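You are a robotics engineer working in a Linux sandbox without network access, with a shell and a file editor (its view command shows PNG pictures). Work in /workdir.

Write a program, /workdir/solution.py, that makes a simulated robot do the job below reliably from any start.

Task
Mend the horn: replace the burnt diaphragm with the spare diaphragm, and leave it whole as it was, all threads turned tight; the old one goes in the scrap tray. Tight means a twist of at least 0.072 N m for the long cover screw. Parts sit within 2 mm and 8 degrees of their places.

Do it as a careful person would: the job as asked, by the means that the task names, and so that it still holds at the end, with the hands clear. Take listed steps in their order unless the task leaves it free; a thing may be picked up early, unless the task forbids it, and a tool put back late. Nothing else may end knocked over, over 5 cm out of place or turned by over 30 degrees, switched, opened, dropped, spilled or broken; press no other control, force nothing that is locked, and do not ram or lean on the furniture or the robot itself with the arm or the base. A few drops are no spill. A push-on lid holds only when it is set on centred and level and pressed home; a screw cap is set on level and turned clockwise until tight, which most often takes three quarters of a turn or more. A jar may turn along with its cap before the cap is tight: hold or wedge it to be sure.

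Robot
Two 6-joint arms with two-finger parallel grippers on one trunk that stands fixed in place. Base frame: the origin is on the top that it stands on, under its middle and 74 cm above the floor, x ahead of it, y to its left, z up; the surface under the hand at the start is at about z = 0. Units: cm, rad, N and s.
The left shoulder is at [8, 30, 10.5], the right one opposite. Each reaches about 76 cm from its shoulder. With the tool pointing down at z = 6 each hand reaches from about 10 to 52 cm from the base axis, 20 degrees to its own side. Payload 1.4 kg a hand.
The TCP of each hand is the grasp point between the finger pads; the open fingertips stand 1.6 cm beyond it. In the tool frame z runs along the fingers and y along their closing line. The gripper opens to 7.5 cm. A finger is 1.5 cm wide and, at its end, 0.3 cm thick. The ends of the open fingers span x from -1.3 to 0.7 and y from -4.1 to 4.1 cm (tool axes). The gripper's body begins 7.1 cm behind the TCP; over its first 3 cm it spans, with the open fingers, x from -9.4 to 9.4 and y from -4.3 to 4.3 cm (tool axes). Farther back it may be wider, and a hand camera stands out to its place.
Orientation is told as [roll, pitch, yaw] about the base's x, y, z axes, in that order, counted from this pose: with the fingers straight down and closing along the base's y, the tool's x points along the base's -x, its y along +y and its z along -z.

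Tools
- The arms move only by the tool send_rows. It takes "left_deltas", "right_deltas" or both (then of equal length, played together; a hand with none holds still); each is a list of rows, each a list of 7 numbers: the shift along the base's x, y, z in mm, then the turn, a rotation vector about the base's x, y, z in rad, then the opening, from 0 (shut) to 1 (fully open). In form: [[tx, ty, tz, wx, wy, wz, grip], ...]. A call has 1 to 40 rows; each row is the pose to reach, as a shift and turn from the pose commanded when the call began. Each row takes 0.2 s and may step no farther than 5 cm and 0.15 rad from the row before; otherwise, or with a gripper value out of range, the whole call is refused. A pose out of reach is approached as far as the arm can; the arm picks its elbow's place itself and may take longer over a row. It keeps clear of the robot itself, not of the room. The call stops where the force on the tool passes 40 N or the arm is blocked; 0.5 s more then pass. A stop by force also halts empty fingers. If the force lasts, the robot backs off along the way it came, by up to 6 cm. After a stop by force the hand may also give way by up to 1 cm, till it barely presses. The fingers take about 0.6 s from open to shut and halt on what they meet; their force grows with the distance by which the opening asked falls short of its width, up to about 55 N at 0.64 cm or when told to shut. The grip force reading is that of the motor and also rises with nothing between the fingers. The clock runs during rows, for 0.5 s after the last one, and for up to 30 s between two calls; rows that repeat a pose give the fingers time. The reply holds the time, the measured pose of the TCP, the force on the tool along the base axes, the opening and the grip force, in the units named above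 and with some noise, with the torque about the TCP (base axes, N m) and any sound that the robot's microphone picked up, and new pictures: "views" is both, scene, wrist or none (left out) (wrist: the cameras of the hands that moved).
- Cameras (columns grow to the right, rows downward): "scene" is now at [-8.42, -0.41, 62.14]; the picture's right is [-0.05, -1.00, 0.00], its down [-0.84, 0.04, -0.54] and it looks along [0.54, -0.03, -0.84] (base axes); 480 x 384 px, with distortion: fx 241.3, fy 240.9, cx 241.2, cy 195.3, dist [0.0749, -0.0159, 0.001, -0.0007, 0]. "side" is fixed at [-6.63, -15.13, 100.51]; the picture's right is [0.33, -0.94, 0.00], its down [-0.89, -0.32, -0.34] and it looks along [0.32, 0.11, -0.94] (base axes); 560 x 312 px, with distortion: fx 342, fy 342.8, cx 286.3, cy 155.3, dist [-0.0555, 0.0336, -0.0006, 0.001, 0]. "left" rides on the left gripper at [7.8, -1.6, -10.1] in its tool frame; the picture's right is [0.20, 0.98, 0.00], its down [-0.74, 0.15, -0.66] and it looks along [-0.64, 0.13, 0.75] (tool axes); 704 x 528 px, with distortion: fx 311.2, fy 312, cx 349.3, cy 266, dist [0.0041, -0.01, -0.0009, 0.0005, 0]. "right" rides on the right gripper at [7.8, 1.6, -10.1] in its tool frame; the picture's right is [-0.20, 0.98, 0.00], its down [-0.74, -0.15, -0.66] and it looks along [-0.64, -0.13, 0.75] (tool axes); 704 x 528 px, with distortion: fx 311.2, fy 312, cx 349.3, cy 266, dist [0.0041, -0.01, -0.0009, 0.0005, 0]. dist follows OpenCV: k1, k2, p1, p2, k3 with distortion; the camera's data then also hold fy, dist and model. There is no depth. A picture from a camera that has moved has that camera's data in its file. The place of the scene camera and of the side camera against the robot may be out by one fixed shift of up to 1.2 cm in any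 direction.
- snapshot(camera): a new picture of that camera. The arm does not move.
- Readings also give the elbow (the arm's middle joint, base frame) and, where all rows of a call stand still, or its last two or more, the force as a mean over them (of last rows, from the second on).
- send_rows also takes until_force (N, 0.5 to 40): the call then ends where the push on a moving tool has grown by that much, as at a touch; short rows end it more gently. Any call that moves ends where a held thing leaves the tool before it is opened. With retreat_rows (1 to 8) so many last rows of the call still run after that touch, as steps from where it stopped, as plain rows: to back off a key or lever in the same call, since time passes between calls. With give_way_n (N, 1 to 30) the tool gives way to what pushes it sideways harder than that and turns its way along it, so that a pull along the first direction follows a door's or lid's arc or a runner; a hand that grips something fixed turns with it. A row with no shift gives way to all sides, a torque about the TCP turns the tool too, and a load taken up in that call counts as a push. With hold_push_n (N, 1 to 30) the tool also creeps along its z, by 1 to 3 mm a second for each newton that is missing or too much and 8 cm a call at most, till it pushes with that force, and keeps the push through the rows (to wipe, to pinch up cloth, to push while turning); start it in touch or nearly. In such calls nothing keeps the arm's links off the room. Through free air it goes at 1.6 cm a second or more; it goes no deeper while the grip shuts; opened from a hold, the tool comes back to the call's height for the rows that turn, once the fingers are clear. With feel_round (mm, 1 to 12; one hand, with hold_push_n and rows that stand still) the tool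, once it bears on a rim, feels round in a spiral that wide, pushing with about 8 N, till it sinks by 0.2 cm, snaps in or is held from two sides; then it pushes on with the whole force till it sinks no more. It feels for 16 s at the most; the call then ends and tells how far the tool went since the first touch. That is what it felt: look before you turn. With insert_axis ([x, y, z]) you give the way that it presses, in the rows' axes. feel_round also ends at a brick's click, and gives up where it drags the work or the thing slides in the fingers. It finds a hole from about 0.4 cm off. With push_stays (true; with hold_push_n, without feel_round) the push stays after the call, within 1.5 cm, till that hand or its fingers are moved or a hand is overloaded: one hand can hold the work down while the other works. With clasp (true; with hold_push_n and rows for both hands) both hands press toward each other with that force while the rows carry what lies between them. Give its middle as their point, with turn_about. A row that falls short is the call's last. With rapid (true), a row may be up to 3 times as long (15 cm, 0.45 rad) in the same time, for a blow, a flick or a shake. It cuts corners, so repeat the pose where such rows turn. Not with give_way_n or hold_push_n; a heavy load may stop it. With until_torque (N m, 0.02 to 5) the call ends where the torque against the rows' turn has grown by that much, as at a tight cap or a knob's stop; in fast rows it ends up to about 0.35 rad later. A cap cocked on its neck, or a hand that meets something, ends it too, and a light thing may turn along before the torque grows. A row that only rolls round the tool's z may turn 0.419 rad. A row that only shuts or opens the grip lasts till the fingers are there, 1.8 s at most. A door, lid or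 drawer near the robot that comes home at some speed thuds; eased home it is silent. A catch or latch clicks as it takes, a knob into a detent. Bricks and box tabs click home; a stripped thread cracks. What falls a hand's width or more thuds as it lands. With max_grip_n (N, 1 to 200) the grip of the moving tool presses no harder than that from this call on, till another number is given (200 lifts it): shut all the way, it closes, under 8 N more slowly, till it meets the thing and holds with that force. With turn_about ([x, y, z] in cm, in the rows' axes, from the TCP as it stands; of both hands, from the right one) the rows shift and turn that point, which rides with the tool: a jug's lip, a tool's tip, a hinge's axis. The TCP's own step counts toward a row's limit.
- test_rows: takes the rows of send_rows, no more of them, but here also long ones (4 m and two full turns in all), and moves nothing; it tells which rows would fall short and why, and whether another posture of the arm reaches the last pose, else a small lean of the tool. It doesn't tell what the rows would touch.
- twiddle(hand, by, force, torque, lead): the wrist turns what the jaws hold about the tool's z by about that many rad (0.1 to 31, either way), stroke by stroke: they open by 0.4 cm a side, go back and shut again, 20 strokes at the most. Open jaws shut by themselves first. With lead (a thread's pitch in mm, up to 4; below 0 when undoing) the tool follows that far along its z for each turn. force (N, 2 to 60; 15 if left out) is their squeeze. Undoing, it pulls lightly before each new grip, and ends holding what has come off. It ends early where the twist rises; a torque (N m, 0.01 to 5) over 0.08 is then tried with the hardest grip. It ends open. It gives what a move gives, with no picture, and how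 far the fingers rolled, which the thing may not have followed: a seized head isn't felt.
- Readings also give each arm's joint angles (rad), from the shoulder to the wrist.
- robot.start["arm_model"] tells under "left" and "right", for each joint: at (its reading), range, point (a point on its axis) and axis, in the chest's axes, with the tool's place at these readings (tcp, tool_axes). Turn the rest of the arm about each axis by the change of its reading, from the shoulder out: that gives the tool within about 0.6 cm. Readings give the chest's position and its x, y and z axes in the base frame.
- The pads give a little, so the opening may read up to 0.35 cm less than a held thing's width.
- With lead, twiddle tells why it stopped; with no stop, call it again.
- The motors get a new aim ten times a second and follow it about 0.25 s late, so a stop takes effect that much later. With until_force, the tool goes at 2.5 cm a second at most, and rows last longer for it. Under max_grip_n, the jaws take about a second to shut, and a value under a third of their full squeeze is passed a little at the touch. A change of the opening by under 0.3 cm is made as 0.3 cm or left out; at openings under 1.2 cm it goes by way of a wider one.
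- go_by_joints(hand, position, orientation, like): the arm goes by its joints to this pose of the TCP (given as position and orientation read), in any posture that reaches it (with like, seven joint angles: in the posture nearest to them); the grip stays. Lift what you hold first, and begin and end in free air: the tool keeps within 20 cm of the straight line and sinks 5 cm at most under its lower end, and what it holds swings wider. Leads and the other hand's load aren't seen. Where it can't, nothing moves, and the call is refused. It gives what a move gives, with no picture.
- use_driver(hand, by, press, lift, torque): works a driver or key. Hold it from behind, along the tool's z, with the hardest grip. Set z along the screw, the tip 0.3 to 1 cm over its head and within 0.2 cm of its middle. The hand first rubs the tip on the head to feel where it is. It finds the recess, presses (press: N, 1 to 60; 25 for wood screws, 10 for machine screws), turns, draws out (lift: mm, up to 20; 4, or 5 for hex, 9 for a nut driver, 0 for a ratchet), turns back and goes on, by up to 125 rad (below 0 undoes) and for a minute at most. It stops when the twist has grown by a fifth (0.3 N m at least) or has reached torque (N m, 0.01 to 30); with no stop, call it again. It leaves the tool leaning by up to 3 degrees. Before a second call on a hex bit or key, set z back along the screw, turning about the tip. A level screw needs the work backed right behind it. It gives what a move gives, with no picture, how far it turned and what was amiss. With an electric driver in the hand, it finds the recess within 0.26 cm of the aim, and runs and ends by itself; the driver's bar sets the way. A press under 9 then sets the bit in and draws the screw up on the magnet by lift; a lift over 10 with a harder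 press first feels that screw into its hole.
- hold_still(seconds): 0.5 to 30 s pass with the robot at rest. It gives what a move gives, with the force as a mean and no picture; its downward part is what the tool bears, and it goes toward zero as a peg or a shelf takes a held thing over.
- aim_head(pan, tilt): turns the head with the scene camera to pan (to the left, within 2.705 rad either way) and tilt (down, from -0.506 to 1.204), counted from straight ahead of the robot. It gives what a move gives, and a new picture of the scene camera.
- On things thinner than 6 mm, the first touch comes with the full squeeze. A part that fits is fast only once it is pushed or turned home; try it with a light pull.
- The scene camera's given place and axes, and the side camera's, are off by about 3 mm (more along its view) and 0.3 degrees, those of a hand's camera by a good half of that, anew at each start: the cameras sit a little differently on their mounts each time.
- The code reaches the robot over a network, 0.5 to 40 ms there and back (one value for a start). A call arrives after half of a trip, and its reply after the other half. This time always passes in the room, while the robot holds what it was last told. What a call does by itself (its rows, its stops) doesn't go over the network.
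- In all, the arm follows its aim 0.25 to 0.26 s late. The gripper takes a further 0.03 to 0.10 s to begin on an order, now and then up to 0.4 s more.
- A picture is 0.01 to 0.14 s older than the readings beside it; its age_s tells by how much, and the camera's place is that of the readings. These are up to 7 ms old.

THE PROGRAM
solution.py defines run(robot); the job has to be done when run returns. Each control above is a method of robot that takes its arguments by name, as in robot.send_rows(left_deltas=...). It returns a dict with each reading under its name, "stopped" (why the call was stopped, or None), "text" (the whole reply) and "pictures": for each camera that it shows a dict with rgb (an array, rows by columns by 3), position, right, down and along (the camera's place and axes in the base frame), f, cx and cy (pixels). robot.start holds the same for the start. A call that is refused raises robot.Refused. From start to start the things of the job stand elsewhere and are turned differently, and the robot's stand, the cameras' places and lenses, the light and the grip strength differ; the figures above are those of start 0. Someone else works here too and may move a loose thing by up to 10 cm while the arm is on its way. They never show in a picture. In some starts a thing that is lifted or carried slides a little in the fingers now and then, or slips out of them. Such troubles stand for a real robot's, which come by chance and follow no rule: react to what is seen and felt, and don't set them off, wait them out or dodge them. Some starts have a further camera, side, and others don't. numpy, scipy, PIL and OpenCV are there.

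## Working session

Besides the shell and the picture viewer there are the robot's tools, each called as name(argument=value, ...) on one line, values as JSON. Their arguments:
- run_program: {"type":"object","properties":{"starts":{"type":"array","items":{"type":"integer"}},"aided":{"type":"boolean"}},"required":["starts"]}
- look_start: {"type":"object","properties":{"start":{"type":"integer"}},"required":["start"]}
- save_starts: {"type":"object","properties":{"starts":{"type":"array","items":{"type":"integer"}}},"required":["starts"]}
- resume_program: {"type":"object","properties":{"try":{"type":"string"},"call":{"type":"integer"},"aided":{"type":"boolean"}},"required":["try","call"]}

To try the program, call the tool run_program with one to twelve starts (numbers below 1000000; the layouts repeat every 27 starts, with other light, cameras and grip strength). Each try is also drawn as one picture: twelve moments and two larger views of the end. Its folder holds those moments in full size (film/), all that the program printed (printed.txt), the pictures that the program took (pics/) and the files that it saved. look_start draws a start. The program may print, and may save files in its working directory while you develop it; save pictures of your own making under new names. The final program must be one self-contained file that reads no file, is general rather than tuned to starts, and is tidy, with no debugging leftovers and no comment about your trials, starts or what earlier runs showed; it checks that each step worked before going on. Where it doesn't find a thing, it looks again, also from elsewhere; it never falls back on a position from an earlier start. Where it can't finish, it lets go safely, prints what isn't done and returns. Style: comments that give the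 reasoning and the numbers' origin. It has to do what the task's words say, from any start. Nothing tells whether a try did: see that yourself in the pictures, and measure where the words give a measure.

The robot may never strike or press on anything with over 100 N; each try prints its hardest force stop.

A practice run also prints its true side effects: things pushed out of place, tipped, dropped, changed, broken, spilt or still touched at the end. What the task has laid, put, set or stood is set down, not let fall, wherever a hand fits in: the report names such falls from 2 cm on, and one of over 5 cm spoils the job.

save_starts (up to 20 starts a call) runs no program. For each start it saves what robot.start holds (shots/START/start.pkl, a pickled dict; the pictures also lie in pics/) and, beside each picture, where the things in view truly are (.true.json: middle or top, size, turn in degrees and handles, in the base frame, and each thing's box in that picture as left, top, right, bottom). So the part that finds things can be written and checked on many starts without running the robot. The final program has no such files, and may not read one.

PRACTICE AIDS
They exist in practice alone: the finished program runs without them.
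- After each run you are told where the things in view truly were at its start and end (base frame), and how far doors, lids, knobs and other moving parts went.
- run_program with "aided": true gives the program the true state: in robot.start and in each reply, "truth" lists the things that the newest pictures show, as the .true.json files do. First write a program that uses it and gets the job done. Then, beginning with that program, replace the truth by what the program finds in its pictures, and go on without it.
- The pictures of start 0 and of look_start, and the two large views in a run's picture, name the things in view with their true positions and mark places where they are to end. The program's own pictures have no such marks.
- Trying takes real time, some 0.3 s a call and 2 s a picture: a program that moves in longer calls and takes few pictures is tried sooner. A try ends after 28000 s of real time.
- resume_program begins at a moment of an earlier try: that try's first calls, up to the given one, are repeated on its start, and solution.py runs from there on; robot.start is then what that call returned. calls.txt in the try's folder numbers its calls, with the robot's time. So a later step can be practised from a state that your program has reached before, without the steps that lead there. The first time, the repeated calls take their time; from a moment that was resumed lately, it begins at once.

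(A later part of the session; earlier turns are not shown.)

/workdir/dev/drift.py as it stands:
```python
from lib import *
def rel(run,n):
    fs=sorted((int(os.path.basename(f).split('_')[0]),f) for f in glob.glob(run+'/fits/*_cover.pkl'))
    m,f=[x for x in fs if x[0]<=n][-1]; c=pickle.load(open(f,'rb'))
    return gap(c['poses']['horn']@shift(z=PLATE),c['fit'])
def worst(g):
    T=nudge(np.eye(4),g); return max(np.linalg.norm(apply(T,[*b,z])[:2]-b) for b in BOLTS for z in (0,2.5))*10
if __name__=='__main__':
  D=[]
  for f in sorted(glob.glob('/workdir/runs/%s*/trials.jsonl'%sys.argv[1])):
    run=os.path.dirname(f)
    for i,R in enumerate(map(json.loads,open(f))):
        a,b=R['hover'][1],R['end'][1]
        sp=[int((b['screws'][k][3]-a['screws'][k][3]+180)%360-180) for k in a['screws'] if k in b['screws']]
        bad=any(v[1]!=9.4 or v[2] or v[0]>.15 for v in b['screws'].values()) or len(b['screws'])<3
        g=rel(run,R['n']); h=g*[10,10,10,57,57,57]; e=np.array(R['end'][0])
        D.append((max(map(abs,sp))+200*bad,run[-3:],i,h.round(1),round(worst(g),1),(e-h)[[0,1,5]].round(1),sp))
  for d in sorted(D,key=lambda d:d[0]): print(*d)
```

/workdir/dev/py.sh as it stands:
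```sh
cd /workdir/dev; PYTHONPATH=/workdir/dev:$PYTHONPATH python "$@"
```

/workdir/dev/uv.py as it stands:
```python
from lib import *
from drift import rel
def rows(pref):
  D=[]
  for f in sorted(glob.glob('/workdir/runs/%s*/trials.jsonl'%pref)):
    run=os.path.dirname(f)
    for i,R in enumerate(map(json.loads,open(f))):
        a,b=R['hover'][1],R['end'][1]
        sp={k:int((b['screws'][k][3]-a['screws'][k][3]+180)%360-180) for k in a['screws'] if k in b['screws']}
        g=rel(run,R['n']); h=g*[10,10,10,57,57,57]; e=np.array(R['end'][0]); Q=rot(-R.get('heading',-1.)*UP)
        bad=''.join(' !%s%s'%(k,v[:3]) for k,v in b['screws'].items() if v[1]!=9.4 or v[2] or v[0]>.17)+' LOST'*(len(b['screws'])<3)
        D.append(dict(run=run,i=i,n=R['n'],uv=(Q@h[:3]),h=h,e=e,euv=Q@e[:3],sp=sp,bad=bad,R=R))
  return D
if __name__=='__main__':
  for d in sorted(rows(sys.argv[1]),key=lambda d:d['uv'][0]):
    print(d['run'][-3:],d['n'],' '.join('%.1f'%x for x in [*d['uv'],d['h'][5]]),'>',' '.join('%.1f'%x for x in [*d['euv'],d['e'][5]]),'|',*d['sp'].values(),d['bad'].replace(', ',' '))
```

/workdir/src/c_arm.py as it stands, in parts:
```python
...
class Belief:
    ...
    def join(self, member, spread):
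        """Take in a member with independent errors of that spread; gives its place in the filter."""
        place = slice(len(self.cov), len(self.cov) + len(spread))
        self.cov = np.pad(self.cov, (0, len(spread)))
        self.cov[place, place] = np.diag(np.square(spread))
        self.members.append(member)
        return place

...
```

run_program(starts=[113,115,300,301,302,303,305,306,307,308], aided=true)

```text
start 113: the program ran to its end; ended at 599 s after 407 calls; force stops 0; side effects: hn drivers power is still touched; picture: runs/088_start113/film.png
truly, at the start (base frame, cm): spare diaphragm middle [40.4, -26.7, 0.8], turned 146.0 degrees; blue driver cover middle [38.2, -10.0, 9.8], turned -90.0 degrees; scrap top [38.8, 18.0, 0.4], turned -90.0 degrees; cross screwdriver middle [41.0, -39.4, 10.1], turned 13.0 degrees; way bar (green end pushed in: it drives in; red: o middle [32.8, -40.7, 10.8], slid to -0.5 (shut -0.5, open 0.5); tool block middle [37.0, -40.3, 3.5], turned 13.0 degrees; electric cross screwdriver middle [32.9, -41.1, 15.9], turned 13.0 degrees; electric cross screwdriver shaft middle [32.9, -41.2, 5.5], turned to 0.1 degrees (shut 0.0, open 360.0); scrap tray middle [38.8, 18.0, 1.5], turned -90.0 degrees; pink packing pad middle [28.3, -28.0, 0.4], turned -90.0 degrees; spirit bottle middle [23.3, -38.0, 4.1], turned -91.0 degrees; speaker horn middle [37.8, -10.0, 4.2], turned -90.0 degrees; leaflet middle [63.5, -15.4, 13.3], turned -95.0 degrees; screw block middle [26.8, 6.0, 1.3], turned -90.0 degrees
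truly, at the end (base frame, cm): spare diaphragm middle [40.4, -26.7, 0.8], turned 146.0 degrees; blue driver cover middle [38.3, -10.1, 9.8], turned -88.0 degrees; long cover screw middle [42.0, -9.9, 9.4], turned -119.0 degrees; long cover screw middle [35.7, -6.6, 9.4], turned -80.0 degrees; long cover screw middle [36.0, -13.7, 9.4], turned 131.0 degrees; scrap top [38.8, 18.0, 0.4], turned -90.0 degrees; electric cross screwdriver middle [24.5, -32.9, 29.5], turned -9.0 degrees; way bar (green end pushed in: it drives in; red: o middle [24.8, -32.3, 24.4], slid to -0.5 (shut -0.5, open 0.5); electric cross screwdriver shaft middle [24.9, -32.7, 19.1], turned to 14867.4 degrees (shut 0.0, open 360.0); speaker horn middle [37.9, -10.1, 4.2], turned -88.0 degrees; screw block middle [26.8, 6.0, 1.3], turned -90.0 degrees; cross screwdriver middle [41.0, -39.4, 10.1], turned 13.0 degrees; pink packing pad middle [28.3, -28.0, 0.4], turned -90.0 degrees; leaflet middle [63.5, -15.4, 13.3], turned -95.0 degrees; spirit bottle middle [23.3, -38.0, 4.1], turned -91.0 degrees; tool block middle [37.0, -40.3, 3.5], turned 13.0 degrees
truly, parts that move: way bar (green end pushed in: it drives in; red: o slides from -5 (shut) to 5 (open) mm: -5 at the start, -5 to -5 on the way, -5 at the end; electric cross screwdriver shaft turns from 0 (shut) to 360 (open) degrees: 0.1 at the start, 0.1 to 14867.4 on the way, 14867.4 at the end
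3 ["FAILED HeldDown('a screw holds the cover"]

start 115: the program ran to its end; ended at 321 s after 210 calls; force stops 0; side effects: hn drivers power is still touched; picture: runs/088_start115/film.png
truly, at the start (base frame, cm): spare diaphragm middle [21.9, -14.8, 1.3], turned -164.0 degrees; blue driver cover middle [38.2, -10.0, 9.8], turned -90.0 degrees; scrap top [38.8, 18.0, 0.4], turned -90.0 degrees; electric cross screwdriver middle [44.3, -40.4, 15.9], turned 1.0 degrees; electric cross screwdriver shaft middle [44.2, -40.5, 5.5], turned to 0.1 degrees (shut 0.0, open 360.0); scrap tray middle [38.8, 18.0, 1.5], turned -90.0 degrees; tool block middle [48.5, -40.5, 3.5], turned 1.0 degrees; cross screwdriver middle [52.6, -40.4, 10.1], turned 1.0 degrees; spirit bottle middle [23.3, -38.0, 4.1], turned -91.0 degrees; speaker horn middle [37.8, -10.0, 4.2], turned -90.0 degrees; pink packing pad middle [19.3, -20.4, 0.4], turned -83.0 degrees; leaflet middle [62.8, -12.4, 13.3], turned -99.0 degrees; screw block middle [26.8, 6.0, 1.3], turned -90.0 degrees
truly, at the end (base frame, cm): spare diaphragm middle [21.9, -14.8, 1.3], turned -164.0 degrees; blue driver cover middle [38.2, -10.0, 9.8], turned -90.0 degrees; long cover screw middle [41.8, -9.9, 9.4], turned -176.0 degrees; long cover screw middle [35.7, -13.5, 9.4], turned 121.0 degrees; scrap top [38.8, 18.0, 0.4], turned -90.0 degrees; electric cross screwdriver middle [25.5, -32.5, 29.5], turned -8.0 degrees; way bar (green end pushed in: it drives in; red: o middle [25.7, -32.0, 24.5], slid to -0.5 (shut -0.5, open 0.5); electric cross screwdriver shaft middle [25.7, -32.5, 19.1], turned to 14438.7 degrees (shut 0.0, open 360.0); speaker horn middle [37.7, -9.9, 4.2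], turned -90.0 degrees; screw block middle [26.8, 6.0, 1.3], turned -90.0 degrees; leaflet middle [62.8, -12.4, 13.3], turned -99.0 degrees; pink packing pad middle [19.3, -20.4, 0.4], turned -83.0 degrees; spirit bottle middle [23.3, -38.0, 4.1], turned -91.0 degrees; scrap tray middle [38.8, 18.0, 1.5], turned -90.0 degrees; cross screwdriver middle [52.6, -40.4, 10.1], turned 1.0 degrees; tool block middle [48.5, -40.5, 3.5], turned 1.0 degrees
truly, parts that move: electric cross screwdriver shaft turns from 0 (shut) to 360 (open) degrees: 0.1 at the start, 0.1 to 14438.7 on the way, 14438.7 at the end; way bar (green end pushed in: it drives in; red: o slides from -5 (shut) to 5 (open) mm: -5 at the start, -5 to -5 on the way, -5 at the end
1 ['FAILED upset\n']

start 300: the program ran to its end; ended at 387 s after 243 calls; force stops 0; side effects: hn drivers power is still touched; picture: runs/088_start300/film.png
truly, at the start (base frame, cm): spare diaphragm middle [44.2, -12.4, 0.8], turned 105.0 degrees; blue driver cover middle [33.2, -15.0, 9.8], turned -90.0 degrees; scrap top [33.8, 13.0, 0.4], turned -90.0 degrees; cross screwdriver middle [43.8, -44.3, 10.1], turned 4.0 degrees; way bar (green end pushed in: it drives in; red: o middle [35.4, -44.3, 10.8], slid to -0.5 (shut -0.5, open 0.5); electric cross screwdriver middle [35.5, -44.8, 15.9], turned 4.0 degrees; electric cross screwdriver shaft middle [35.4, -44.9, 5.5], turned to 0.1 degrees (shut 0.0, open 360.0); tool block middle [39.7, -44.6, 3.5], turned 4.0 degrees; speaker horn middle [32.8, -15.0, 4.2], turned -90.0 degrees; scrap tray middle [33.8, 13.0, 1.5], turned -90.0 degrees; pink packing pad middle [23.3, -33.0, 0.4], turned -90.0 degrees; leaflet middle [61.4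, -22.2, 13.3], turned -88.0 degrees; spirit bottle middle [18.3, -43.0, 4.1], turned -91.0 degrees; screw block middle [21.8, 1.0, 1.3], turned -90.0 degrees
truly, at the end (base frame, cm): spare diaphragm middle [44.2, -12.4, 0.8], turned 105.0 degrees; clamping ring middle [32.8, -15.0, 9.5], turned -89.0 degrees; blue driver cover middle [43.9, -33.5, 2.0], turned -79.0 degrees; long cover screw middle [41.2, -28.4, 0.3], turned 44.0 degrees; long cover screw middle [40.8, -30.5, 1.7], turned 119.0 degrees; long cover screw middle [37.3, -30.1, 0.3], turned -135.0 degrees; burnt diaphragm middle [32.8, -15.0, 8.6], turned -89.0 degrees; scrap top [33.8, 13.0, 0.4], turned -90.0 degrees; electric cross screwdriver middle [25.3, -32.2, 29.7], turned -7.0 degrees; way bar (green end pushed in: it drives in; red: o middle [25.5, -31.7, 24.7], slid to -0.5 (shut -0.5, open 0.5); electric cross screwdriver shaft middle [25.6, -32.3, 19.4], turned to 14546.5 degrees (shut 0.0, open 360.0); speaker horn middle [32.8, -15.0, 4.2], turned -90.0 degrees; pink packing pad middle [23.3, -33.0, 0.4], turned -90.0 degrees; screw block middle [21.8, 1.0, 1.3], turned -90.0 degrees; cross screwdriver middle [43.8, -44.4, 10.1], turned 4.0 degrees; leaflet middle [61.4, -22.2, 13.3], turned -88.0 degrees
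truly, parts that move: way bar (green end pushed in: it drives in; red: o slides from -5 (shut) to 5 (open) mm: -5 at the start, -5 to -5 on the way, -5 at the end; electric cross screwdriver shaft turns from 0 (shut) to 360 (open) degrees: 0.1 at the start, 0.1 to 14546.5 on the way, 14546.5 at the end
1 ["FAILED HeldDown('a screw holds the cover"]

start 301: the program ran to its end; ended at 861 s after 531 calls; force stops 0; side effects: hn drivers power is still touched; picture: runs/088_start301/film.png
truly, at the start (base frame, cm): spare diaphragm middle [14.6, -21.0, 0.8], turned 101.0 degrees; blue driver cover middle [28.2, -15.0, 9.8], turned -90.0 degrees; scrap top [28.8, 13.0, 0.4], turned -90.0 degrees; leaflet middle [51.2, -16.9, 13.3], turned -97.0 degrees; speaker horn middle [27.8, -15.0, 4.2], turned -90.0 degrees; scrap tray middle [28.8, 13.0, 1.5], turned -90.0 degrees; cross screwdriver middle [42.1, -45.2, 10.1], turned -4.0 degrees; electric cross screwdriver middle [33.9, -44.6, 15.9], turned -4.0 degrees; tool block middle [38.0, -44.9, 3.5], turned -4.0 degrees; pink packing pad middle [18.3, -33.0, 0.4], turned -90.0 degrees; spirit bottle middle [13.3, -43.0, 4.1], turned -91.0 degrees; screw block middle [16.8, 1.0, 1.3], turned -90.0 degrees
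truly, at the end (base frame, cm): spare diaphragm middle [14.6, -21.0, 0.8], turned 101.0 degrees; blue driver cover middle [28.2, -15.3, 10.6], turned -92.0 degrees; long cover screw middle [31.8, -15.3, 9.5], turned 37.0 degrees; long cover screw middle [25.8, -11.6, 10.6], turned 137.0 degrees; long cover screw middle [24.6, -24.9, 0.3], turned -157.0 degrees; burnt diaphragm middle [27.9, -15.1, 8.6], turned -91.0 degrees; scrap top [28.8, 13.0, 0.4], turned -90.0 degrees; electric cross screwdriver middle [19.0, -41.5, 25.9], turned -46.0 degrees; way bar (green end pushed in: it drives in; red: o middle [18.8, -40.2, 21.0], slid to -0.5 (shut -0.5, open 0.5); electric cross screwdriver shaft middle [17.8, -39.6, 15.7], turned to 13888.0 degrees (shut 0.0, open 360.0); speaker horn middle [27.8, -15.0, 4.2], turned -90.0 degrees; screw block middle [16.8, 1.0, 1.3], turned -90.0 degrees; spirit bottle middle [13.3, -43.0, 4.1], turned -91.0 degrees; leaflet middle [51.2, -16.9, 13.3], turned -97.0 degrees; cross screwdriver middle [42.1, -45.2, 10.1], turned -4.0 degrees; pink packing pad middle [18.3, -33.0, 0.4], turned -90.0 degrees
truly, parts that move: way bar (green end pushed in: it drives in; red: o slides from -5 (shut) to 5 (open) mm: -5 at the start, -5 to -5 on the way, -5 at the end; electric cross screwdriver shaft turns from 0 (shut) to 360 (open) degrees: 0.1 at the start, 0.1 to 13888 on the way, 13888 at the end
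2 ["FAILED GiveUp('the cover is nowhere to b"]

start 302: the program ran to its end; ended at 571 s after 343 calls; force stops 0; side effects: hn drivers power is still touched; picture: runs/088_start302/film.png
truly, at the start (base frame, cm): spare diaphragm middle [40.4, -26.7, 0.8], turned 146.0 degrees; blue driver cover middle [38.2, -10.0, 9.8], turned -90.0 degrees; scrap top [38.8, 18.0, 0.4], turned -90.0 degrees; cross screwdriver middle [41.0, -39.4, 10.1], turned 13.0 degrees; way bar (green end pushed in: it drives in; red: o middle [32.8, -40.7, 10.8], slid to -0.5 (shut -0.5, open 0.5); tool block middle [37.0, -40.3, 3.5], turned 13.0 degrees; electric cross screwdriver middle [32.9, -41.1, 15.9], turned 13.0 degrees; electric cross screwdriver shaft middle [32.9, -41.2, 5.5], turned to 0.1 degrees (shut 0.0, open 360.0); scrap tray middle [38.8, 18.0, 1.5], turned -90.0 degrees; pink packing pad middle [28.3, -28.0, 0.4], turned -90.0 degrees; spirit bottle middle [23.3, -38.0, 4.1], turned -91.0 degrees; speaker horn middle [37.8, -10.0, 4.2], turned -90.0 degrees; leaflet middle [63.5, -15.4, 13.3], turned -95.0 degrees; screw block middle [26.8, 6.0, 1.3], turned -90.0 degrees
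truly, at the end (base frame, cm): spare diaphragm middle [40.4, -26.7, 0.8], turned 146.0 degrees; clamping ring middle [37.9, -10.0, 9.4], turned -92.0 degrees; blue driver cover middle [38.7, -11.3, 10.8], turned -80.0 degrees; long cover screw middle [42.2, -10.4, 9.8], turned 38.0 degrees; long cover screw middle [35.6, -8.3, 11.0], turned -59.0 degrees; long cover screw middle [36.9, -15.1, 9.5], turned 157.0 degrees; burnt diaphragm middle [37.8, -10.0, 8.6], turned -92.0 degrees; scrap top [38.8, 18.0, 0.4], turned -90.0 degrees; electric cross screwdriver middle [17.7, -42.2, 27.0], turned -44.0 degrees; way bar (green end pushed in: it drives in; red: o middle [17.9, -41.4, 22.0], slid to -0.5 (shut -0.5, open 0.5); electric cross screwdriver shaft middle [17.3, -41.4, 16.6], turned to 14173.4 degrees (shut 0.0, open 360.0); speaker horn middle [37.8, -10.0, 4.2], turned -90.0 degrees; screw block middle [26.8, 6.0, 1.3], turned -90.0 degrees; spirit bottle middle [23.3, -38.0, 4.1], turned -91.0 degrees; scrap tray middle [38.8, 18.0, 1.5], turned -90.0 degrees; cross screwdriver middle [41.0, -39.4, 10.1], turned 13.0 degrees
truly, parts that move: way bar (green end pushed in: it drives in; red: o slides from -5 (shut) to 5 (open) mm: -5 at the start, -5 to -5 on the way, -5 at the end; electric cross screwdriver shaft turns from 0 (shut) to 360 (open) degrees: 0.1 at the start, 0.1 to 14173.4 on the way, 14173.4 at the end
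1 ["FAILED GiveUp('the cover is nowhere to b"]

start 303: the program ran to its end; ended at 577 s after 390 calls; force stops 0; side effects: hn drivers power is still touched; picture: runs/088_start303/film.png
truly, at the start (base frame, cm): spare diaphragm middle [25.5, -8.3, 0.8], turned 79.0 degrees; blue driver cover middle [38.2, -10.0, 9.8], turned -90.0 degrees; long cover screw middle [41.9, -10.0, 9.0], turned -90.0 degrees; long cover screw middle [35.8, -13.6, 9.0], turned -90.0 degrees; scrap top [38.8, 18.0, 0.4], turned -90.0 degrees; speaker horn middle [37.8, -10.0, 4.2], turned -90.0 degrees; way bar (green end pushed in: it drives in; red: o middle [42.6, -36.1, 10.8], slid to -0.5 (shut -0.5, open 0.5); scrap tray middle [38.8, 18.0, 1.5], turned -90.0 degrees; electric cross screwdriver middle [42.8, -36.5, 15.9], turned 26.0 degrees; cross screwdriver middle [50.3, -33.0, 10.1], turned 26.0 degrees; electric cross screwdriver shaft middle [42.8, -36.6, 5.5], turned to 0.1 degrees (shut 0.0, open 360.0); pink packing pad middle [28.3, -28.0, 0.4], turned -90.0 degrees; tool block middle [46.6, -34.8, 3.5], turned 26.0 degrees; spirit bottle middle [23.3, -38.0, 4.1], turned -91.0 degrees; screw block middle [26.8, 6.0, 1.3], turned -90.0 degrees; leaflet middle [66.8, -1.6, 13.3], turned -91.0 degrees
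truly, at the end (base frame, cm): spare diaphragm middle [25.5, -8.3, 0.8], turned 79.0 degrees; clamping ring middle [37.7, -10.0, 9.5], turned -88.0 degrees; blue driver cover middle [50.5, -18.6, 2.0], turned 154.0 degrees; long cover screw middle [52.7, -22.3, 1.7], turned -159.0 degrees; long cover screw middle [45.5, -22.0, 0.3], turned -9.0 degrees; burnt diaphragm middle [37.7, -10.0, 8.6], turned -89.0 degrees; scrap top [38.8, 18.0, 0.4], turned -90.0 degrees; electric cross screwdriver middle [24.2, -32.7, 29.5], turned -8.0 degrees; way bar (green end pushed in: it drives in; red: o middle [24.3, -32.1, 24.5], slid to -0.5 (shut -0.5, open 0.5); electric cross screwdriver shaft middle [24.4, -32.6, 19.2], turned to 13089.8 degrees (shut 0.0, open 360.0); speaker horn middle [37.8, -10.0, 4.2], turned -90.0 degrees; cross screwdriver middle [50.3, -33.1, 10.1], turned 26.0 degrees; pink packing pad middle [28.3, -28.0, 0.4], turned -90.0 degrees; spirit bottle middle [23.3, -38.0, 4.1], turned -91.0 degrees; tool block middle [46.6, -34.9, 3.5], turned 26.0 degrees; screw block middle [26.8, 6.0, 1.3], turned -90.0 degrees
truly, parts that move: way bar (green end pushed in: it drives in; red: o slides from -5 (shut) to 5 (open) mm: -5 at the start, -5 to -5 on the way, -5 at the end; electric cross screwdriver shaft turns from 0 (shut) to 360 (open) degrees: 0.1 at the start, 0.1 to 13089.8 on the way, 13089.8 at the end
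3 ["FAILED HeldDown('a screw holds the cover"]

start 305: the program ran to its end; ended at 322 s after 210 calls; force stops 0; side effects: hn drivers power is still touched; picture: runs/088_start305/film.png
truly, at the start (base frame, cm): spare diaphragm middle [13.0, -17.1, 0.8], turned 150.0 degrees; blue driver cover middle [33.2, -10.0, 9.8], turned -90.0 degrees; long cover screw middle [36.9, -10.0, 9.0], turned -90.0 degrees; scrap top [33.8, 18.0, 0.4], turned -90.0 degrees; way bar (green end pushed in: it drives in; red: o middle [38.1, -37.8, 10.8], slid to -0.5 (shut -0.5, open 0.5); speaker horn middle [32.8, -10.0, 4.2], turned -90.0 degrees; electric cross screwdriver middle [38.1, -38.2, 15.9], turned -3.0 degrees; scrap tray middle [33.8, 18.0, 1.5], turned -90.0 degrees; electric cross screwdriver shaft middle [38.0, -38.3, 5.5], turned to 0.1 degrees (shut 0.0, open 360.0); cross screwdriver middle [46.3, -38.9, 10.1], turned -3.0 degrees; tool block middle [42.2, -38.6, 3.5], turned -3.0 degrees; pink packing pad middle [23.3, -28.0, 0.4], turned -90.0 degrees; leaflet middle [56.2, -8.6, 13.3], turned -96.0 degrees; spirit bottle middle [18.3, -38.0, 4.1], turned -91.0 degrees; screw block middle [21.8, 6.0, 1.3], turned -90.0 degrees
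truly, at the end (base frame, cm): spare diaphragm middle [13.0, -17.1, 0.8], turned 150.0 degrees; blue driver cover middle [33.3, -10.0, 9.8], turned -91.0 degrees; long cover screw middle [36.9, -10.1, 9.4], turned 108.0 degrees; long cover screw middle [30.8, -6.5, 9.4], turned -45.0 degrees; scrap top [33.8, 18.0, 0.4], turned -90.0 degrees; electric cross screwdriver middle [25.3, -33.1, 29.2], turned -8.0 degrees; way bar (green end pushed in: it drives in; red: o middle [25.7, -32.6, 24.1], slid to -0.5 (shut -0.5, open 0.5); electric cross screwdriver shaft middle [26.0, -33.1, 18.8], turned to 13687.7 degrees (shut 0.0, open 360.0); speaker horn middle [32.8, -10.1, 4.2], turned -90.0 degrees; screw block middle [21.8, 6.0, 1.3], turned -90.0 degrees; leaflet middle [56.2, -8.6, 13.3], turned -96.0 degrees; pink packing pad middle [23.3, -28.0, 0.4], turned -90.0 degrees; cross screwdriver middle [46.3, -38.9, 10.1], turned -3.0 degrees; spirit bottle middle [18.3, -38.0, 4.1], turned -91.0 degrees; tool block middle [42.2, -38.6, 3.5], turned -3.0 degrees; scrap tray middle [33.8, 18.0, 1.5], turned -90.0 degrees
truly, parts that move: way bar (green end pushed in: it drives in; red: o slides from -5 (shut) to 5 (open) mm: -5 at the start, -5 to -5 on the way, -5 at the end; electric cross screwdriver shaft turns from 0 (shut) to 360 (open) degrees: 0.1 at the start, 0.1 to 13687.7 on the way, 13687.7 at the end
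1 ['FAILED upset\n']

start 306: the program ran to its end; ended at 444 s after 288 calls; force stops 0; side effects: hn drivers power is still touched; picture: runs/088_start306/film.png
truly, at the start (base frame, cm): spare diaphragm middle [40.1, -13.5, 0.8], turned -74.0 degrees; blue driver cover middle [28.2, -10.0, 9.8], turned -90.0 degrees; scrap top [28.8, 18.0, 0.4], turned -90.0 degrees; scrap tray middle [28.8, 18.0, 1.5], turned -90.0 degrees; electric cross screwdriver middle [25.7, -42.5, 15.9], turned -29.0 degrees; tool block middle [29.2, -44.6, 3.5], turned -29.0 degrees; leaflet middle [57.0, -12.4, 13.3], turned -87.0 degrees; speaker horn middle [27.8, -10.0, 4.2], turned -90.0 degrees; pink packing pad middle [18.3, -28.0, 0.4], turned -90.0 degrees; screw block middle [16.8, 6.0, 1.3], turned -90.0 degrees
truly, at the end (base frame, cm): spare diaphragm middle [40.1, -13.5, 0.8], turned -74.0 degrees; blue driver cover middle [28.2, -10.0, 10.0], turned -89.0 degrees; long cover screw middle [32.0, -10.4, 9.5], turned -71.0 degrees; long cover screw middle [25.8, -6.5, 9.4], turned -54.0 degrees; long cover screw middle [25.8, -13.6, 9.4], turned -71.0 degrees; scrap top [28.8, 18.0, 0.4], turned -90.0 degrees; electric cross screwdriver middle [24.4, -33.2, 29.7], turned -10.0 degrees; way bar (green end pushed in: it drives in; red: o middle [24.6, -32.7, 24.6], slid to -0.5 (shut -0.5, open 0.5); electric cross screwdriver shaft middle [24.6, -33.2, 19.3], turned to 12566.9 degrees (shut 0.0, open 360.0); speaker horn middle [27.8, -10.0, 4.2], turned -90.0 degrees; cross screwdriver middle [32.1, -46.2, 10.1], turned -29.0 degrees; screw block middle [16.8, 6.0, 1.3], turned -90.0 degrees; pink packing pad middle [18.3, -28.0,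 0.4], turned -90.0 degrees; tool block middle [28.5, -44.2, 3.5], turned -29.0 degrees; spirit bottle middle [13.3, -38.0, 4.1], turned -91.0 degrees; leaflet middle [57.0, -12.4, 13.3], turned -87.0 degrees
truly, parts that move: way bar (green end pushed in: it drives in; red: o slides from -5 (shut) to 5 (open) mm: -5 at the start, -5 to -5 on the way, -5 at the end; electric cross screwdriver shaft turns from 0 (shut) to 360 (open) degrees: 0.1 at the start, 0.1 to 12566.9 on the way, 12566.9 at the end
2 ['FAILED upset\n']

start 307: the program ran to its end; ended at 810 s after 535 calls; force stops 0; side effects: hn drivers power is still touched; picture: runs/088_start307/film.png
truly, at the start (base frame, cm): spare diaphragm middle [47.8, -8.3, 0.8], turned 86.0 degrees; blue driver cover middle [33.2, -15.0, 9.8], turned -90.0 degrees; long cover screw middle [36.9, -15.0, 9.0], turned -90.0 degrees; long cover screw middle [30.8, -18.6, 9.0], turned -90.0 degrees; scrap top [33.8, 13.0, 0.4], turned -90.0 degrees; speaker horn middle [32.8, -15.0, 4.2], turned -90.0 degrees; cross screwdriver middle [45.6, -37.6, 10.1], turned 15.0 degrees; way bar (green end pushed in: it drives in; red: o middle [37.5, -39.2, 10.8], slid to -0.5 (shut -0.5, open 0.5); electric cross screwdriver middle [37.6, -39.7, 15.9], turned 15.0 degrees; tool block middle [41.7, -38.7, 3.5], turned 15.0 degrees; electric cross screwdriver shaft middle [37.6, -39.8, 5.5], turned to 0.1 degrees (shut 0.0, open 360.0); scrap tray middle [33.8, 13.0, 1.5], turned -90.0 degrees; pink packing pad middle [23.3, -33.0, 0.4], turned -90.0 degrees; leaflet middle [63.2, -15.0, 13.3], turned -90.0 degrees; spirit bottle middle [18.3, -43.0, 4.1], turned -91.0 degrees; screw block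 middle [21.8, 1.0, 1.3], turned -90.0 degrees
truly, at the end (base frame, cm): spare diaphragm middle [47.8, -8.3, 0.8], turned 86.0 degrees; clamping ring middle [32.9, -15.1, 9.5], turned -96.0 degrees; blue driver cover middle [13.8, -8.0, 2.0], turned -111.0 degrees; long cover screw middle [17.3, -9.3, 1.7], turned 82.0 degrees; long cover screw middle [12.8, -3.7, 1.7], turned 97.0 degrees; long cover screw middle [10.3, -10.3, 1.7], turned -179.0 degrees; burnt diaphragm middle [32.9, -15.1, 8.6], turned -91.0 degrees; scrap top [33.8, 13.0, 0.4], turned -90.0 degrees; electric cross screwdriver middle [24.6, -32.7, 28.8], turned -9.0 degrees; way bar (green end pushed in: it drives in; red: o middle [24.7, -32.2, 23.8], slid to -0.5 (shut -0.5, open 0.5); electric cross screwdriver shaft middle [24.6, -32.6, 18.4], turned to 13738.2 degrees (shut 0.0, open 360.0); screw block middle [21.8, 1.0, 1.3], turned -90.0 degrees; speaker horn middle [32.9, -15.2, 4.2], turned -91.0 degrees; cross screwdriver middle [45.6, -37.6, 10.1], turned 15.0 degrees; pink packing pad middle [23.3, -33.0, 0.4], turned -90.0 degrees; spirit bottle middle [18.3, -43.0, 4.1], turned -91.0 degrees
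truly, parts that move: way bar (green end pushed in: it drives in; red: o slides from -5 (shut) to 5 (open) mm: -5 at the start, -5 to -5 on the way, -5 at the end; electric cross screwdriver shaft turns from 0 (shut) to 360 (open) degrees: 0.1 at the start, 0.1 to 13738.2 on the way, 13738.2 at the end
4 []

start 308: the program ran to its end; ended at 845 s after 541 calls; force stops 0; side effects: hn drivers power is still touched; picture: runs/088_start308/film.png
truly, at the start (base frame, cm): spare diaphragm middle [20.1, -10.7, 1.6], turned -167.0 degrees; blue driver cover middle [33.2, 5.0, 9.8], turned -90.0 degrees; scrap top [33.8, 33.0, 0.4], turned -90.0 degrees; scrap tray middle [33.8, 33.0, 1.5], turned -90.0 degrees; way bar (green end pushed in: it drives in; red: o middle [40.6, -23.9, 10.8], slid to -0.5 (shut -0.5, open 0.5); electric cross screwdriver middle [40.6, -24.3, 15.9], turned -12.0 degrees; electric cross screwdriver shaft middle [40.5, -24.4, 5.5], turned to 0.1 degrees (shut 0.0, open 360.0); spirit bottle middle [18.3, -23.0, 4.1], turned -91.0 degrees; tool block middle [44.6, -25.3, 3.5], turned -12.0 degrees; cross screwdriver middle [48.6, -26.2, 10.1], turned -12.0 degrees; screw block middle [21.8, 21.0, 1.3], turned -90.0 degrees; leaflet middle [57.8, 13.8, 13.3], turned -83.0 degrees; speaker horn middle [32.8, 5.0, 4.2], turned -90.0 degrees; pink packing pad middle [17.5, -12.4, 0.4], turned -121.0 degrees
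truly, at the end (base frame, cm): spare diaphragm middle [20.1, -10.7, 1.6], turned -167.0 degrees; clamping ring middle [33.9, 3.9, 9.8], turned -96.0 degrees; blue driver cover middle [30.6, 20.6, 2.0], turned -61.0 degrees; long cover screw middle [33.8, 22.4, 1.7], turned -68.0 degrees; long cover screw middle [26.6, 22.5, 1.7], turned -160.0 degrees; long cover screw middle [30.2, 16.2, 1.7], turned 26.0 degrees; burnt diaphragm middle [33.9, 4.0, 8.9], turned -97.0 degrees; scrap top [33.8, 33.0, 0.4], turned -90.0 degrees; electric cross screwdriver middle [17.7, -41.3, 26.2], turned -48.0 degrees; way bar (green end pushed in: it drives in; red: o middle [18.1, -40.7, 21.2], slid to -0.5 (shut -0.5, open 0.5); screw block middle [21.8, 21.0, 1.3], turned -90.0 degrees; electric cross screwdriver shaft middle [17.7, -40.7, 15.8], turned to 13697.9 degrees (shut 0.0, open 360.0); scrap tray middle [33.8, 33.0, 1.5], turned -90.0 degrees; speaker horn middle [32.9, 4.9, 4.2], turned -90.0 degrees; leaflet middle [57.8, 13.8, 13.3], turned -83.0 degrees; spirit bottle middle [18.3, -23.0, 4.1], turned -91.0 degrees
truly, parts that move: way bar (green end pushed in: it drives in; red: o slides from -5 (shut) to 5 (open) mm: -5 at the start, -5 to -5 on the way, -5 at the end; electric cross screwdriver shaft turns from 0 (shut) to 360 (open) degrees: 0.1 at the start, 0.1 to 13697.9 on the way, 13697.9 at the end
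4 []
```

```bash
cd /workdir && cat > dev/l3.py <<'E'
from lib import *
f1=lambda v:' '.join('%4.1f'%x for x in v)
for f in sorted(glob.glob('/workdir/runs/%s*/trials.jsonl'%sys.argv[1])):
    for R in map(json.loads,open(f)):
        Q=rot(-R['heading']*UP); s=f.split('/')[-2][-3:]+' %d'%R['hover']['n']
        for key in ('hover','low'):
            if key not in R: continue
            e=np.array(R[key]['est']); s+=' | '+f1([*Q@e[:3],*Q@e[3:]])
            if key=='low' or 'low' not in R: s+=' :'+','.join(f1(Q[:2,:2]@h[:2]) for h in R[key]['heads'].values())
        e=np.array(R['end'][0]); b=R['end'][1]['screws']; s+=' | '+f1(Q@e[:3])
        s+=''.join(' !%s%s'%(k,v[:3]) for k,v in b.items() if v[1]!=9.4 or v[2] or v[0]>.17)+''.join(' LOST'+k for k in '012' if k not in b)
        print(s)
E
bash dev/py.sh /workdir/dev/l3.py 088; grep -h -B7 'cover_comes_free() False' runs/088_start113/log.txt | cut -c1-170 | head -24
```

```text
113 203 | -0.9 -0.5  9.8 -0.3  0.1  0.2 | -1.1 -0.8  5.4 -0.3  0.6  0.1 :-0.7 -0.5,-0.4 -0.5 | -0.6 -0.7  0.0
113 284 |  0.2  0.5 10.3 -0.1  0.2  0.1 |  0.0  0.5  2.7  0.0  1.1  0.1 : 0.1 -0.0, 1.6 -0.2 |  0.6  0.1 -0.1
113 363 |  0.8 -0.1 11.3  0.0  0.0  0.0 |  0.8 -0.1  1.5  0.3 -1.0  1.9 : |  0.3 -0.5 -0.2
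115 197 | -0.5 -0.1  9.4  0.0  0.4  0.1 | -0.8  0.3  4.0  0.0  1.1  0.2 :-0.1 -0.2 |  0.2 -0.3  0.4 LOST1
300 203 |  0.1  0.5  9.1 -0.1 -0.0  0.3 |  0.2  0.5  7.1 -0.1  0.3  0.3 : 0.6 -0.2, 0.9  0.1 |  0.1 -0.1 -0.2
301 227 | -0.1 -0.2  9.8 -0.1  0.4  0.0 | -0.1  0.0  5.9  0.0  0.8  0.0 :-0.7  0.4,-0.3 -0.1 | -0.4 -0.1  0.3
301 313 | -0.1 -0.0 10.1 -0.4 -0.2  0.0 |  0.0  0.0  7.2 -0.4  0.1 -0.1 :-0.4  0.2, 0.3  0.2 |  0.6  0.2  0.2
302 239 |  0.1 -0.5 11.3  0.4  0.5  0.2 |  0.2 -0.9  7.3  0.3  0.9  0.1 :-0.7 -0.7, 0.5 -1.4 |  0.4 -0.7 -0.1
303 198 | -0.9  0.3 10.0  0.0  0.4  0.0 | -0.6 -0.1  3.5  0.1  0.3  0.8 : 0.0 -0.0, 0.3 -0.1 | -0.6 -0.6  0.0
303 272 | -0.4  0.4  9.2 -0.0  0.3  0.2 | -0.3  0.6  7.3 -0.1  0.4  0.1 :-0.5  0.8,-0.3  0.0 |  0.2  0.1 -0.1
303 350 |  0.1 -0.4  8.6 -0.2  0.4 -0.2 | -0.1 -0.2  7.8 -0.1  0.6 -0.1 :-0.5  0.8,-0.3 -0.4 |  0.5 -0.3  0.0
305 196 | -0.4  0.1 10.3  0.1 -0.1  0.4 | -0.3  0.3  4.3  0.0  0.6  0.3 :-1.5 -0.4 | -0.1 -0.0  0.0 LOST2
306 198 |  1.2 -0.2  8.4  0.1  0.3  0.4 | -0.1 -0.4  3.7  0.1  1.2  0.3 : 0.3 -0.2, 1.0 -0.5 |  0.6 -0.9  0.1
306 276 |  0.3  0.2 10.1 -0.0 -0.2 -0.2 |  1.3  0.2  6.4  0.0  0.1 -0.1 : 0.8  0.8, 0.8 -0.1 |  0.1 -0.3  1.4 !0[0.41, 9.5, 2]
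307 224 | -0.5  0.5 11.0 -0.0  0.1  0.0 | -0.8  0.4  4.0 -0.2  2.4 -0.9 :-0.3  1.3,-0.8 -0.2 | -0.1  0.3  0.5
307 301 | -0.0  0.4  8.8 -0.1  0.0 -0.1 |  0.8  0.4  7.9 -0.1  0.0 -0.1 : 0.5  0.3, 0.9 -0.1 |  0.2  0.2 -0.1
307 408 | -0.3  0.1  9.5  0.0  0.2 -0.3 | -0.3  0.3  7.5  0.0  0.4 -0.2 :-0.3  1.1,-0.4  0.3 |  0.5  0.2  0.2
307 484 |  0.0  0.0 10.1 -0.0  0.6  0.0 |  0.3 -0.9  7.4 -0.2  0.8 -0.2 :-0.3 -0.2,-0.0 -1.2 |  0.3 -0.4  0.1
308 195 | -0.7 -0.3 12.4 -0.0  0.3  0.2 | -0.8  0.1  5.8 -0.1  1.3  0.2 :-0.6 -0.2,-0.1 -0.3 | -0.5 -0.8 -0.1
308 274 | -0.4 -0.2 10.1  0.2  0.1 -0.1 | -0.2 -0.5  6.8  0.1  0.7 -0.2 : 0.2 -0.5, 0.2 -0.7 |  0.1 -0.6 -0.1
308 356 | -0.9  0.0  9.2  0.0  0.0  0.1 | -1.1  0.1  3.0 -0.1  1.0  0.2 :-0.2 -0.2 |  0.2  0.1  0.0
308 437 | -0.5  0.9 10.1  0.6  0.3 -0.2 | -0.9 -0.0  3.1  0.2  1.4 -0.3 :-0.8 -0.4 |  0.8 -0.1  1.1
  .  382 l cover 0.86/150 step [-0.  -0.  -0.1  0.  -0.1 -0. ] sd [0.4 0.3 0.4 0.2 0.2 0.2] ERR [ 5.1  0.7 -0.2] mm yaw -1 tilt 0
  .  384 l horn 0.93/100 step [-0.6 -0.7  0.2  0.1  0.   0. ] sd [0.5 0.5 0.5 0.2 0.2 0.3] ERR [ 4.9  1.2 -0.6] mm yaw -2 tilt 0
  .  384 l cover 0.81/127 step [-0.2 -0.2  0.1 -0.  -0.1 -0. ] sd [0.3 0.3 0.4 0.2 0.2 0.2] ERR [ 5.1  0.6 -0.2] mm yaw -1 tilt 0
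  = left.settle([37.95 -9.54 12.23], (0.15,0.15,0.10), 0.03) True at [37.95 -9.56 12.17] w 5.38 F [-2.1, 3.9, -2.0] calls 4
  = left.grip(0) None at [38.   -9.62 12.28] w 3.92 F [1.5, -1.4, 1.7] calls 2
   = left.grip(0) None at [37.99 -9.62 12.23] w 3.86 F [1.2, 0.3, -0.7] calls 1
   = left.grip(0) None at [37.98 -9.69 12.65] w 3.89 F [1.5, -3.0, -0.3] calls 1
  = cover_comes_free() False [-0.3 -1.6  3.7 -0.  -0.1  1.4]
```

```bash
cd /workdir && python - <<'E'
import json
for r,i in (('115',0),('305',0),('306',1)):
    R=[json.loads(l) for l in open('runs/088_start%s/trials.jsonl'%r)][i]
    for k in ('hover','low'): print(r,k,R[k]['n'],R[k]['est'],R[k]['heads'],R[k]['truth'])
    print('  end',R['end'][1])
E
for r in 300 303 301 302; do echo == $r; grep -n 'cover_comes_free\|slipped\|##\|^ *X' runs/088_start$r/log.txt | grep -v 'click\|sound: *$' | cut -c1-140 | tail -7; done
```

```text
115 hover 197 [-0.4, 0.3, 9.4, 0.3, 0.2, 0.1] {'1': [-0.29, 0.55, 0.23, 0.23], '2': [0.14, -0.68, 0.48, -1.0]} {'cover': [-0.04, 0.1, 1.0, 0, 0.0], 'screws': {'1': [0.16, 10.0, 0, -16.0], '2': [0.07, 10.0, 0, 128.0]}, 'lost': 0}
115 low 200 [-0.2, 0.8, 4.0, 0.9, 0.7, 0.2] {'2': [-0.21, -0.06, -0.04, -0.84]} {'cover': [0.06, 0.0, 0.4, 2, 0.0], 'screws': {'1': [0.6, 9.5, 6, -26.0], '2': [0.07, 9.4, 0, 121.0]}, 'lost': 0}
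  end {'cover': [0.06, -0.1, 0.0, 0, 0.0], 'screws': {'0': [0.0, 9.4, 0, -176.0], '2': [0.07, 9.4, 0, 121.0]}, 'lost': 0}
305 hover 196 [-0.1, 0.4, 10.3, -0.0, -0.1, 0.4] {'1': [-0.66, 0.39, -0.26, 0.1], '2': [0.18, -0.19, 0.04, -0.48]} {'cover': [-0.04, 0.0, 1.0, 0, 0.0], 'screws': {'0': [0.1, 10.1, 0, -91.0], '1': [0.07, 10.0, 0, -37.0], '2': [0.07, 10.1, 0, 77.0]}, 'lost': 0}
305 low 200 [0.1, 0.4, 4.3, 0.5, 0.3, 0.3] {'1': [-1.17, 0.96, -1.01, 0.65]} {'cover': [0.06, 0.0, 0.5, 1, 0.0], 'screws': {'0': [0.0, 9.5, 1, 108.0], '1': [0.07, 9.4, 0, -43.0], '2': [0.7, 9.6, 17, 70.0]}, 'lost': 0}
  end {'cover': [0.06, 0.1, 0.0, 0, -1.0], 'screws': {'0': [0.0, 9.4, 0, 108.0], '1': [0.07, 9.4, 0, -45.0]}, 'lost': 0}
306 hover 276 [0.3, -0.2, 10.1, -0.2, -0.1, -0.2] {'0': [0.51, -0.35, 0.24, 0.01], '1': [0.52, 0.41, 0.15, 0.59], '2': [0.05, 0.04, -0.13, 0.22]} {'cover': [0.06, 0.0, 1.0, 0, 0.0], 'screws': {'0': [0.0, 10.0, 0, -48.0], '1': [0.07, 10.0, 0, 96.0], '2': [0.07, 10.1, 0, -142.0]}, 'lost': 0}
306 low 279 [0.8, -1.0, 6.4, 0.1, -0.0, -0.1] {'1': [1.12, -0.34, 0.21, 0.58], '2': [0.29, -0.75, -0.44, 0.17]} {'cover': [0.06, -0.1, 0.7, 0, 0.0], 'screws': {'0': [0.14, 9.7, 0, -48.0], '1': [0.16, 9.7, 0, 96.0], '2': [0.07, 9.7, 0, -142.0]}, 'lost': 0}
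  end {'cover': [-0.04, 0.0, 0.2, 2, 1.0], 'screws': {'0': [0.41, 9.5, 2, -71.0], '1': [0.07, 9.4, 0, -54.0], '2': [0.07, 9.4, 0, -71.0]}, 'lost': 0}
== 300
154:  = cover_comes_free() True [ 1.   1.3 18.4 -1.3 -1.   0.1]
227:   X  238 l horn 1.00/16 step [-1.1 -1.   0.2 -0.  -0.  -0.2] sd [8.  8.  0.8 0.2 0.1 5.7] ERR [ 0.  -7.  -0.5] mm yaw -1 tilt 0
228:  = cover_comes_free() False [ 14.9 -22.8  45.   -6.6  -4.5  -0.5]
230:   ## 240 heard: thud
== 303
151:  = cover_comes_free() True [ 0.   0.4 14.6 -0.9 -0.8  0. ]
222:  = cover_comes_free() True [ 14.7 -15.8  39.9  -5.2  -4.4  -0.3]
225:  X  235 l horn 0.00/0 step [0. 0. 0. 0. 0. 0.] sd [1.1 0.6 0.6 0.1 0.1 1.9] ERR [10.6 -2.2 -0.5] mm yaw 1 tilt 0
293:  = cover_comes_free() True [ 5.3 -4.8 23.  -2.1 -2.1  1.3]
363:   X  384 l horn 0.00/0 step [0. 0. 0. 0. 0. 0.] sd [8.  8.  0.8 0.2 0.2 5.7] ERR [10.9 -2.2 -0.6] mm yaw -1 tilt 0
364:  = cover_comes_free() False [ 20.8 -26.4  56.5  -8.1  -6.6   0.7]
366:   ## 387 heard: thud
== 301
461:  X  509 l cover 0.36/30 step [-11.9  -5.6 -11.9   0.8  -2.8  -1.8] sd [13.7 13.2  7.6  6.9  6.8  6.2] ERR [-104.1 -166.1  -86. ] mm yaw
466:  X  514 l cover 0.28/61 step [-37.7  59.9  42.7   9.7  -6.8  11.2] sd [14.3 12.8  8.5  6.9  6.9  5.8] ERR [ 57.1 -20.6 -86. ] mm yaw -1
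469:  X  516 l cover 0.53/23 step [  4.7 -56.3   2.   -1.9  -1.6   1.4] sd [12.9 14.4  8.5  6.9  6.9  6.2] ERR [ 60.7 -21.8 -86. ] mm yaw -8
478:   X  524 l horn 0.00/0 step [0. 0. 0. 0. 0. 0.] sd [2.3 1.3 1.1 0.2 0.2 0.3] ERR [-14.3  -0.9  -0.4] mm yaw -1 tilt 0
482:  X  527 l cover 0.47/80 step [ 1.6 -5.   6.4  1.3  1.6 -1.3] sd [ 7.   7.   5.   6.8  6.8 11.4] ERR [-13.2   2.   -7.9] mm yaw 0 tilt 1
486:  X  529 l cover 0.45/73 step [-1.7 -0.2  8.7 -1.   2.4  0.2] sd [ 7.   7.   5.   6.8  6.8 11.4] ERR [-13.1   1.1  -7.9] mm yaw 0 tilt 1
490:  X  531 l cover 0.48/82 step [ 1.3 -2.8  6.4  2.8  1.8 -1.2] sd [ 7.   7.   5.   6.8  6.8 11.4] ERR [-13.1   0.2  -7.9] mm yaw 0 tilt 1
== 302
322:  X  339 l cover 0.37/62 step [-1.2 -2.4  0.2  1.2 -2.   0. ] sd [ 7.   7.   5.   6.8  6.8 11.4] ERR [  0.3  12.9 -10.1] mm yaw -4 tilt 
326:  X  341 l cover 0.45/72 step [ 1.2 -0.3  2.6  1.3 -5.   2.8] sd [ 7.   7.   5.   6.8  6.8 11.4] ERR [  5.3   1.8 -10.2] mm yaw -4 tilt 
330:  X  343 l cover 0.33/16 step [  3.5  23.2 -19.4 -14.    4.7   6.4] sd [ 7.   7.   5.   6.8  6.8 11.4] ERR [ 10.3  -9.3 -10.2] mm yaw -4
346:    if part is not self.cover or holder is None or self.cover_comes_free():
351:  File "/workdir/src/f_parts.py", line 173, in cover_comes_free
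361:    raise Dropped(f'the {self.held.name} slipped out of the {self.side} hand')
362:lib.Dropped: the cover slipped out of the left hand
```

```bash
cd /workdir && cat > /tmp/y.py <<'E'
from uv import *
D=rows('086')+rows('087')
for d in D:
    if d['e'][2]>1.5: print(d['run'][-12:].replace('_start','_'),d['i'],' '.join('%.1f'%x for x in [*d['uv'],*d['h'][3:]]),'>',' '.join('%.1f'%x for x in d['e']),d['bad'][:50].replace(', ',' '))
print(len(D),np.percentile([d['uv'][2] for d in D],[5,25,50,75,95]))
E
bash dev/py.sh /tmp/y.py
```

```text
086_115 14 -0.3 0.0 11.6 0.2 0.3 -0.1 > 0.2 -1.6 6.5 -6.2 -0.0 0.8  !0[0.2 9.7 7] !2[0.07 10.1 7]
086_301 1 0.2 0.2 10.4 0.4 0.2 -0.1 > -0.3 -0.1 1.9 0.8 1.7 0.9 
086_301 3 -0.4 0.1 11.2 -0.1 -0.4 0.1 > -0.8 -1.6 6.4 -5.4 1.9 -0.3  !0[0.1 9.6 5] !2[0.16 10.1 6]
086_302 4 0.1 -0.1 11.6 0.1 -0.1 0.1 > -0.3 -1.6 7.3 -7.1 1.2 0.5  !0[0.0 9.6 7] !1[0.07 9.4 1] !2[0.07 10.2 7
086_304 1 -0.3 -0.2 9.7 0.2 0.2 -0.1 > 1.9 -1.1 1.7 1.8 2.0 0.8  !0[0.28 9.4 4] !1[0.29 9.5 2] !2[0.38 9.5 1
086_308 1 -0.5 0.1 10.6 0.1 -0.1 -0.0 > 3.0 -0.8 1.6 0.9 2.3 1.0  !0[0.4 9.4 8] !1[0.26 9.4 1] !2[0.38 9.5 0]
087_114 8 1.3 0.1 10.6 -0.4 -0.4 0.0 > -0.6 -1.9 7.1 -5.9 0.3 -0.1  !0[0.0 9.7 6] !2[0.07 10.1 6]
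087_114 9 1.1 -0.2 11.4 -0.4 -0.3 0.1 > -0.5 -2.0 6.9 -5.8 0.4 -0.5  !0[0.1 9.7 6] !2[0.07 10.1 6]
087_302 1 0.8 -0.3 9.7 0.3 0.1 -0.0 > -0.2 1.1 2.0 0.5 0.2 -0.1  !2[0.38 9.5 12]
087_305 3 0.0 0.3 8.6 0.4 0.4 0.1 > 0.2 -0.0 1.8 -2.0 0.3 0.6 
087_305 4 1.8 -1.1 9.5 -0.3 -0.4 0.1 > -0.1 -4.6 7.5 -6.3 -0.1 -1.2  !0[0.4 9.8 7] !1[0.16 9.4 6] !2[0.21 10.2 7
087_305 5 0.5 0.3 10.4 -0.8 -0.3 0.1 > -0.3 -1.7 7.5 -5.9 1.3 0.6  !0[0.14 9.6 6] !2[0.21 10.1 6]
087_305 6 2.7 -1.0 10.1 -1.6 -1.0 0.1 > -0.1 -4.1 7.5 -6.4 -0.0 -0.3  !0[0.32 9.7 7] !1[0.16 9.4 6] !2[0.16 10.2 
087_305 7 1.3 -0.6 9.8 -0.6 -0.3 0.0 > -0.5 -1.4 7.5 -5.7 -0.2 0.2  !0[0.1 9.8 6] !2[0.07 10.1 6]
087_305 8 2.1 0.2 11.1 -0.5 -0.2 0.1 > 0.9 -4.2 7.6 -6.5 -0.2 0.8  !0[0.22 9.8 7] !1[0.16 9.4 6] !2[0.21 10.2 
087_305 9 1.3 0.0 11.1 -0.6 0.2 -0.2 > 0.8 -3.4 7.7 -6.3 0.0 0.3  !0[0.22 9.7 7] !1[0.16 9.4 5] !2[0.16 10.2 
087_305 10 2.1 -0.3 10.2 -0.9 -0.3 0.0 > -0.9 -2.0 7.4 -5.8 -0.2 -0.9  !0[0.14 9.7 6] !2[0.26 10.1 6]
087_305 11 2.4 -0.4 10.4 -0.8 0.0 -0.2 > 1.4 -4.9 7.7 -6.3 -0.0 -2.6  !0[0.63 9.8 5] !1[0.38 9.7 7] !2[0.16 10.2 
087_305 12 1.6 -0.1 10.3 -1.0 0.1 -0.1 > -0.3 -1.4 7.1 -5.8 0.0 0.7  !0[0.0 9.7 6] !2[0.07 10.1 6]
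087_306 7 1.5 -0.0 8.6 -4.5 -1.3 -0.8 > 0.0 -1.6 6.4 -5.1 0.0 -0.7  !0[0.0 9.7 6] !2[0.21 10.1 6]
087_307 1 1.9 -0.2 8.7 0.1 0.9 -2.5 > -0.8 0.5 2.8 -2.4 -2.2 3.4  !0[0.32 9.5 4] !1[0.45 9.5 9]
087_307 2 0.5 -0.2 10.5 -0.7 0.1 -0.4 > 0.3 -3.1 8.2 -6.7 0.3 -0.6  !0[0.14 9.7 7] !1[0.89 11.3 12] !2[0.07 10.2
087_308 3 0.9 -0.5 8.9 -0.5 0.3 0.0 > 0.4 -0.5 1.6 -0.5 -1.9 0.7 
087_308 5 1.5 -0.2 11.2 -0.1 0.1 -0.0 > 0.3 0.2 1.6 -0.5 -2.0 0.4 
087_308 7 1.0 -0.4 8.8 0.0 0.4 -0.0 > 0.9 -0.1 2.6 -1.0 -3.8 0.5  LOST
087_309 4 1.8 0.6 11.3 -0.4 -0.2 0.2 > 0.9 -1.4 6.6 -7.3 0.7 2.2  !0[0.14 9.6 8] !1[0.07 9.4 2] !2[0.16 10.2 
087_309 6 0.8 0.4 11.1 -0.1 -0.2 0.1 > 0.7 -0.7 6.7 -5.4 1.1 1.1  !0[0.14 9.7 6] !2[0.16 10.1 6]
087_309 7 2.3 -0.2 10.2 -0.4 -0.0 0.2 > 1.5 -3.1 7.3 -6.4 0.7 0.1  !0[0.28 9.7 7] !1[0.26 9.5 7] !2[0.21 10.2 
087_309 10 2.0 -0.4 9.9 -2.1 -1.4 0.3 > 1.1 -4.3 7.1 -6.6 -0.1 -0.1  !0[0.32 9.8 7] !1[0.21 9.4 6] !2[0.16 10.2 
087_309 11 0.7 0.9 11.3 -0.4 -0.1 -0.0 > 0.5 -1.1 6.3 -6.1 0.1 1.0  !0[0.14 9.7 6] !2[0.21 10.1 6]
087_309 12 1.4 -0.4 8.7 -0.7 -0.4 0.2 > 0.8 -4.5 6.9 -6.6 -0.6 -0.0  !0[0.22 9.8 7] !1[0.21 9.4 6] !2[0.16 10.1 
138 [ 8.29  8.96  9.83 10.42 11.43]
```

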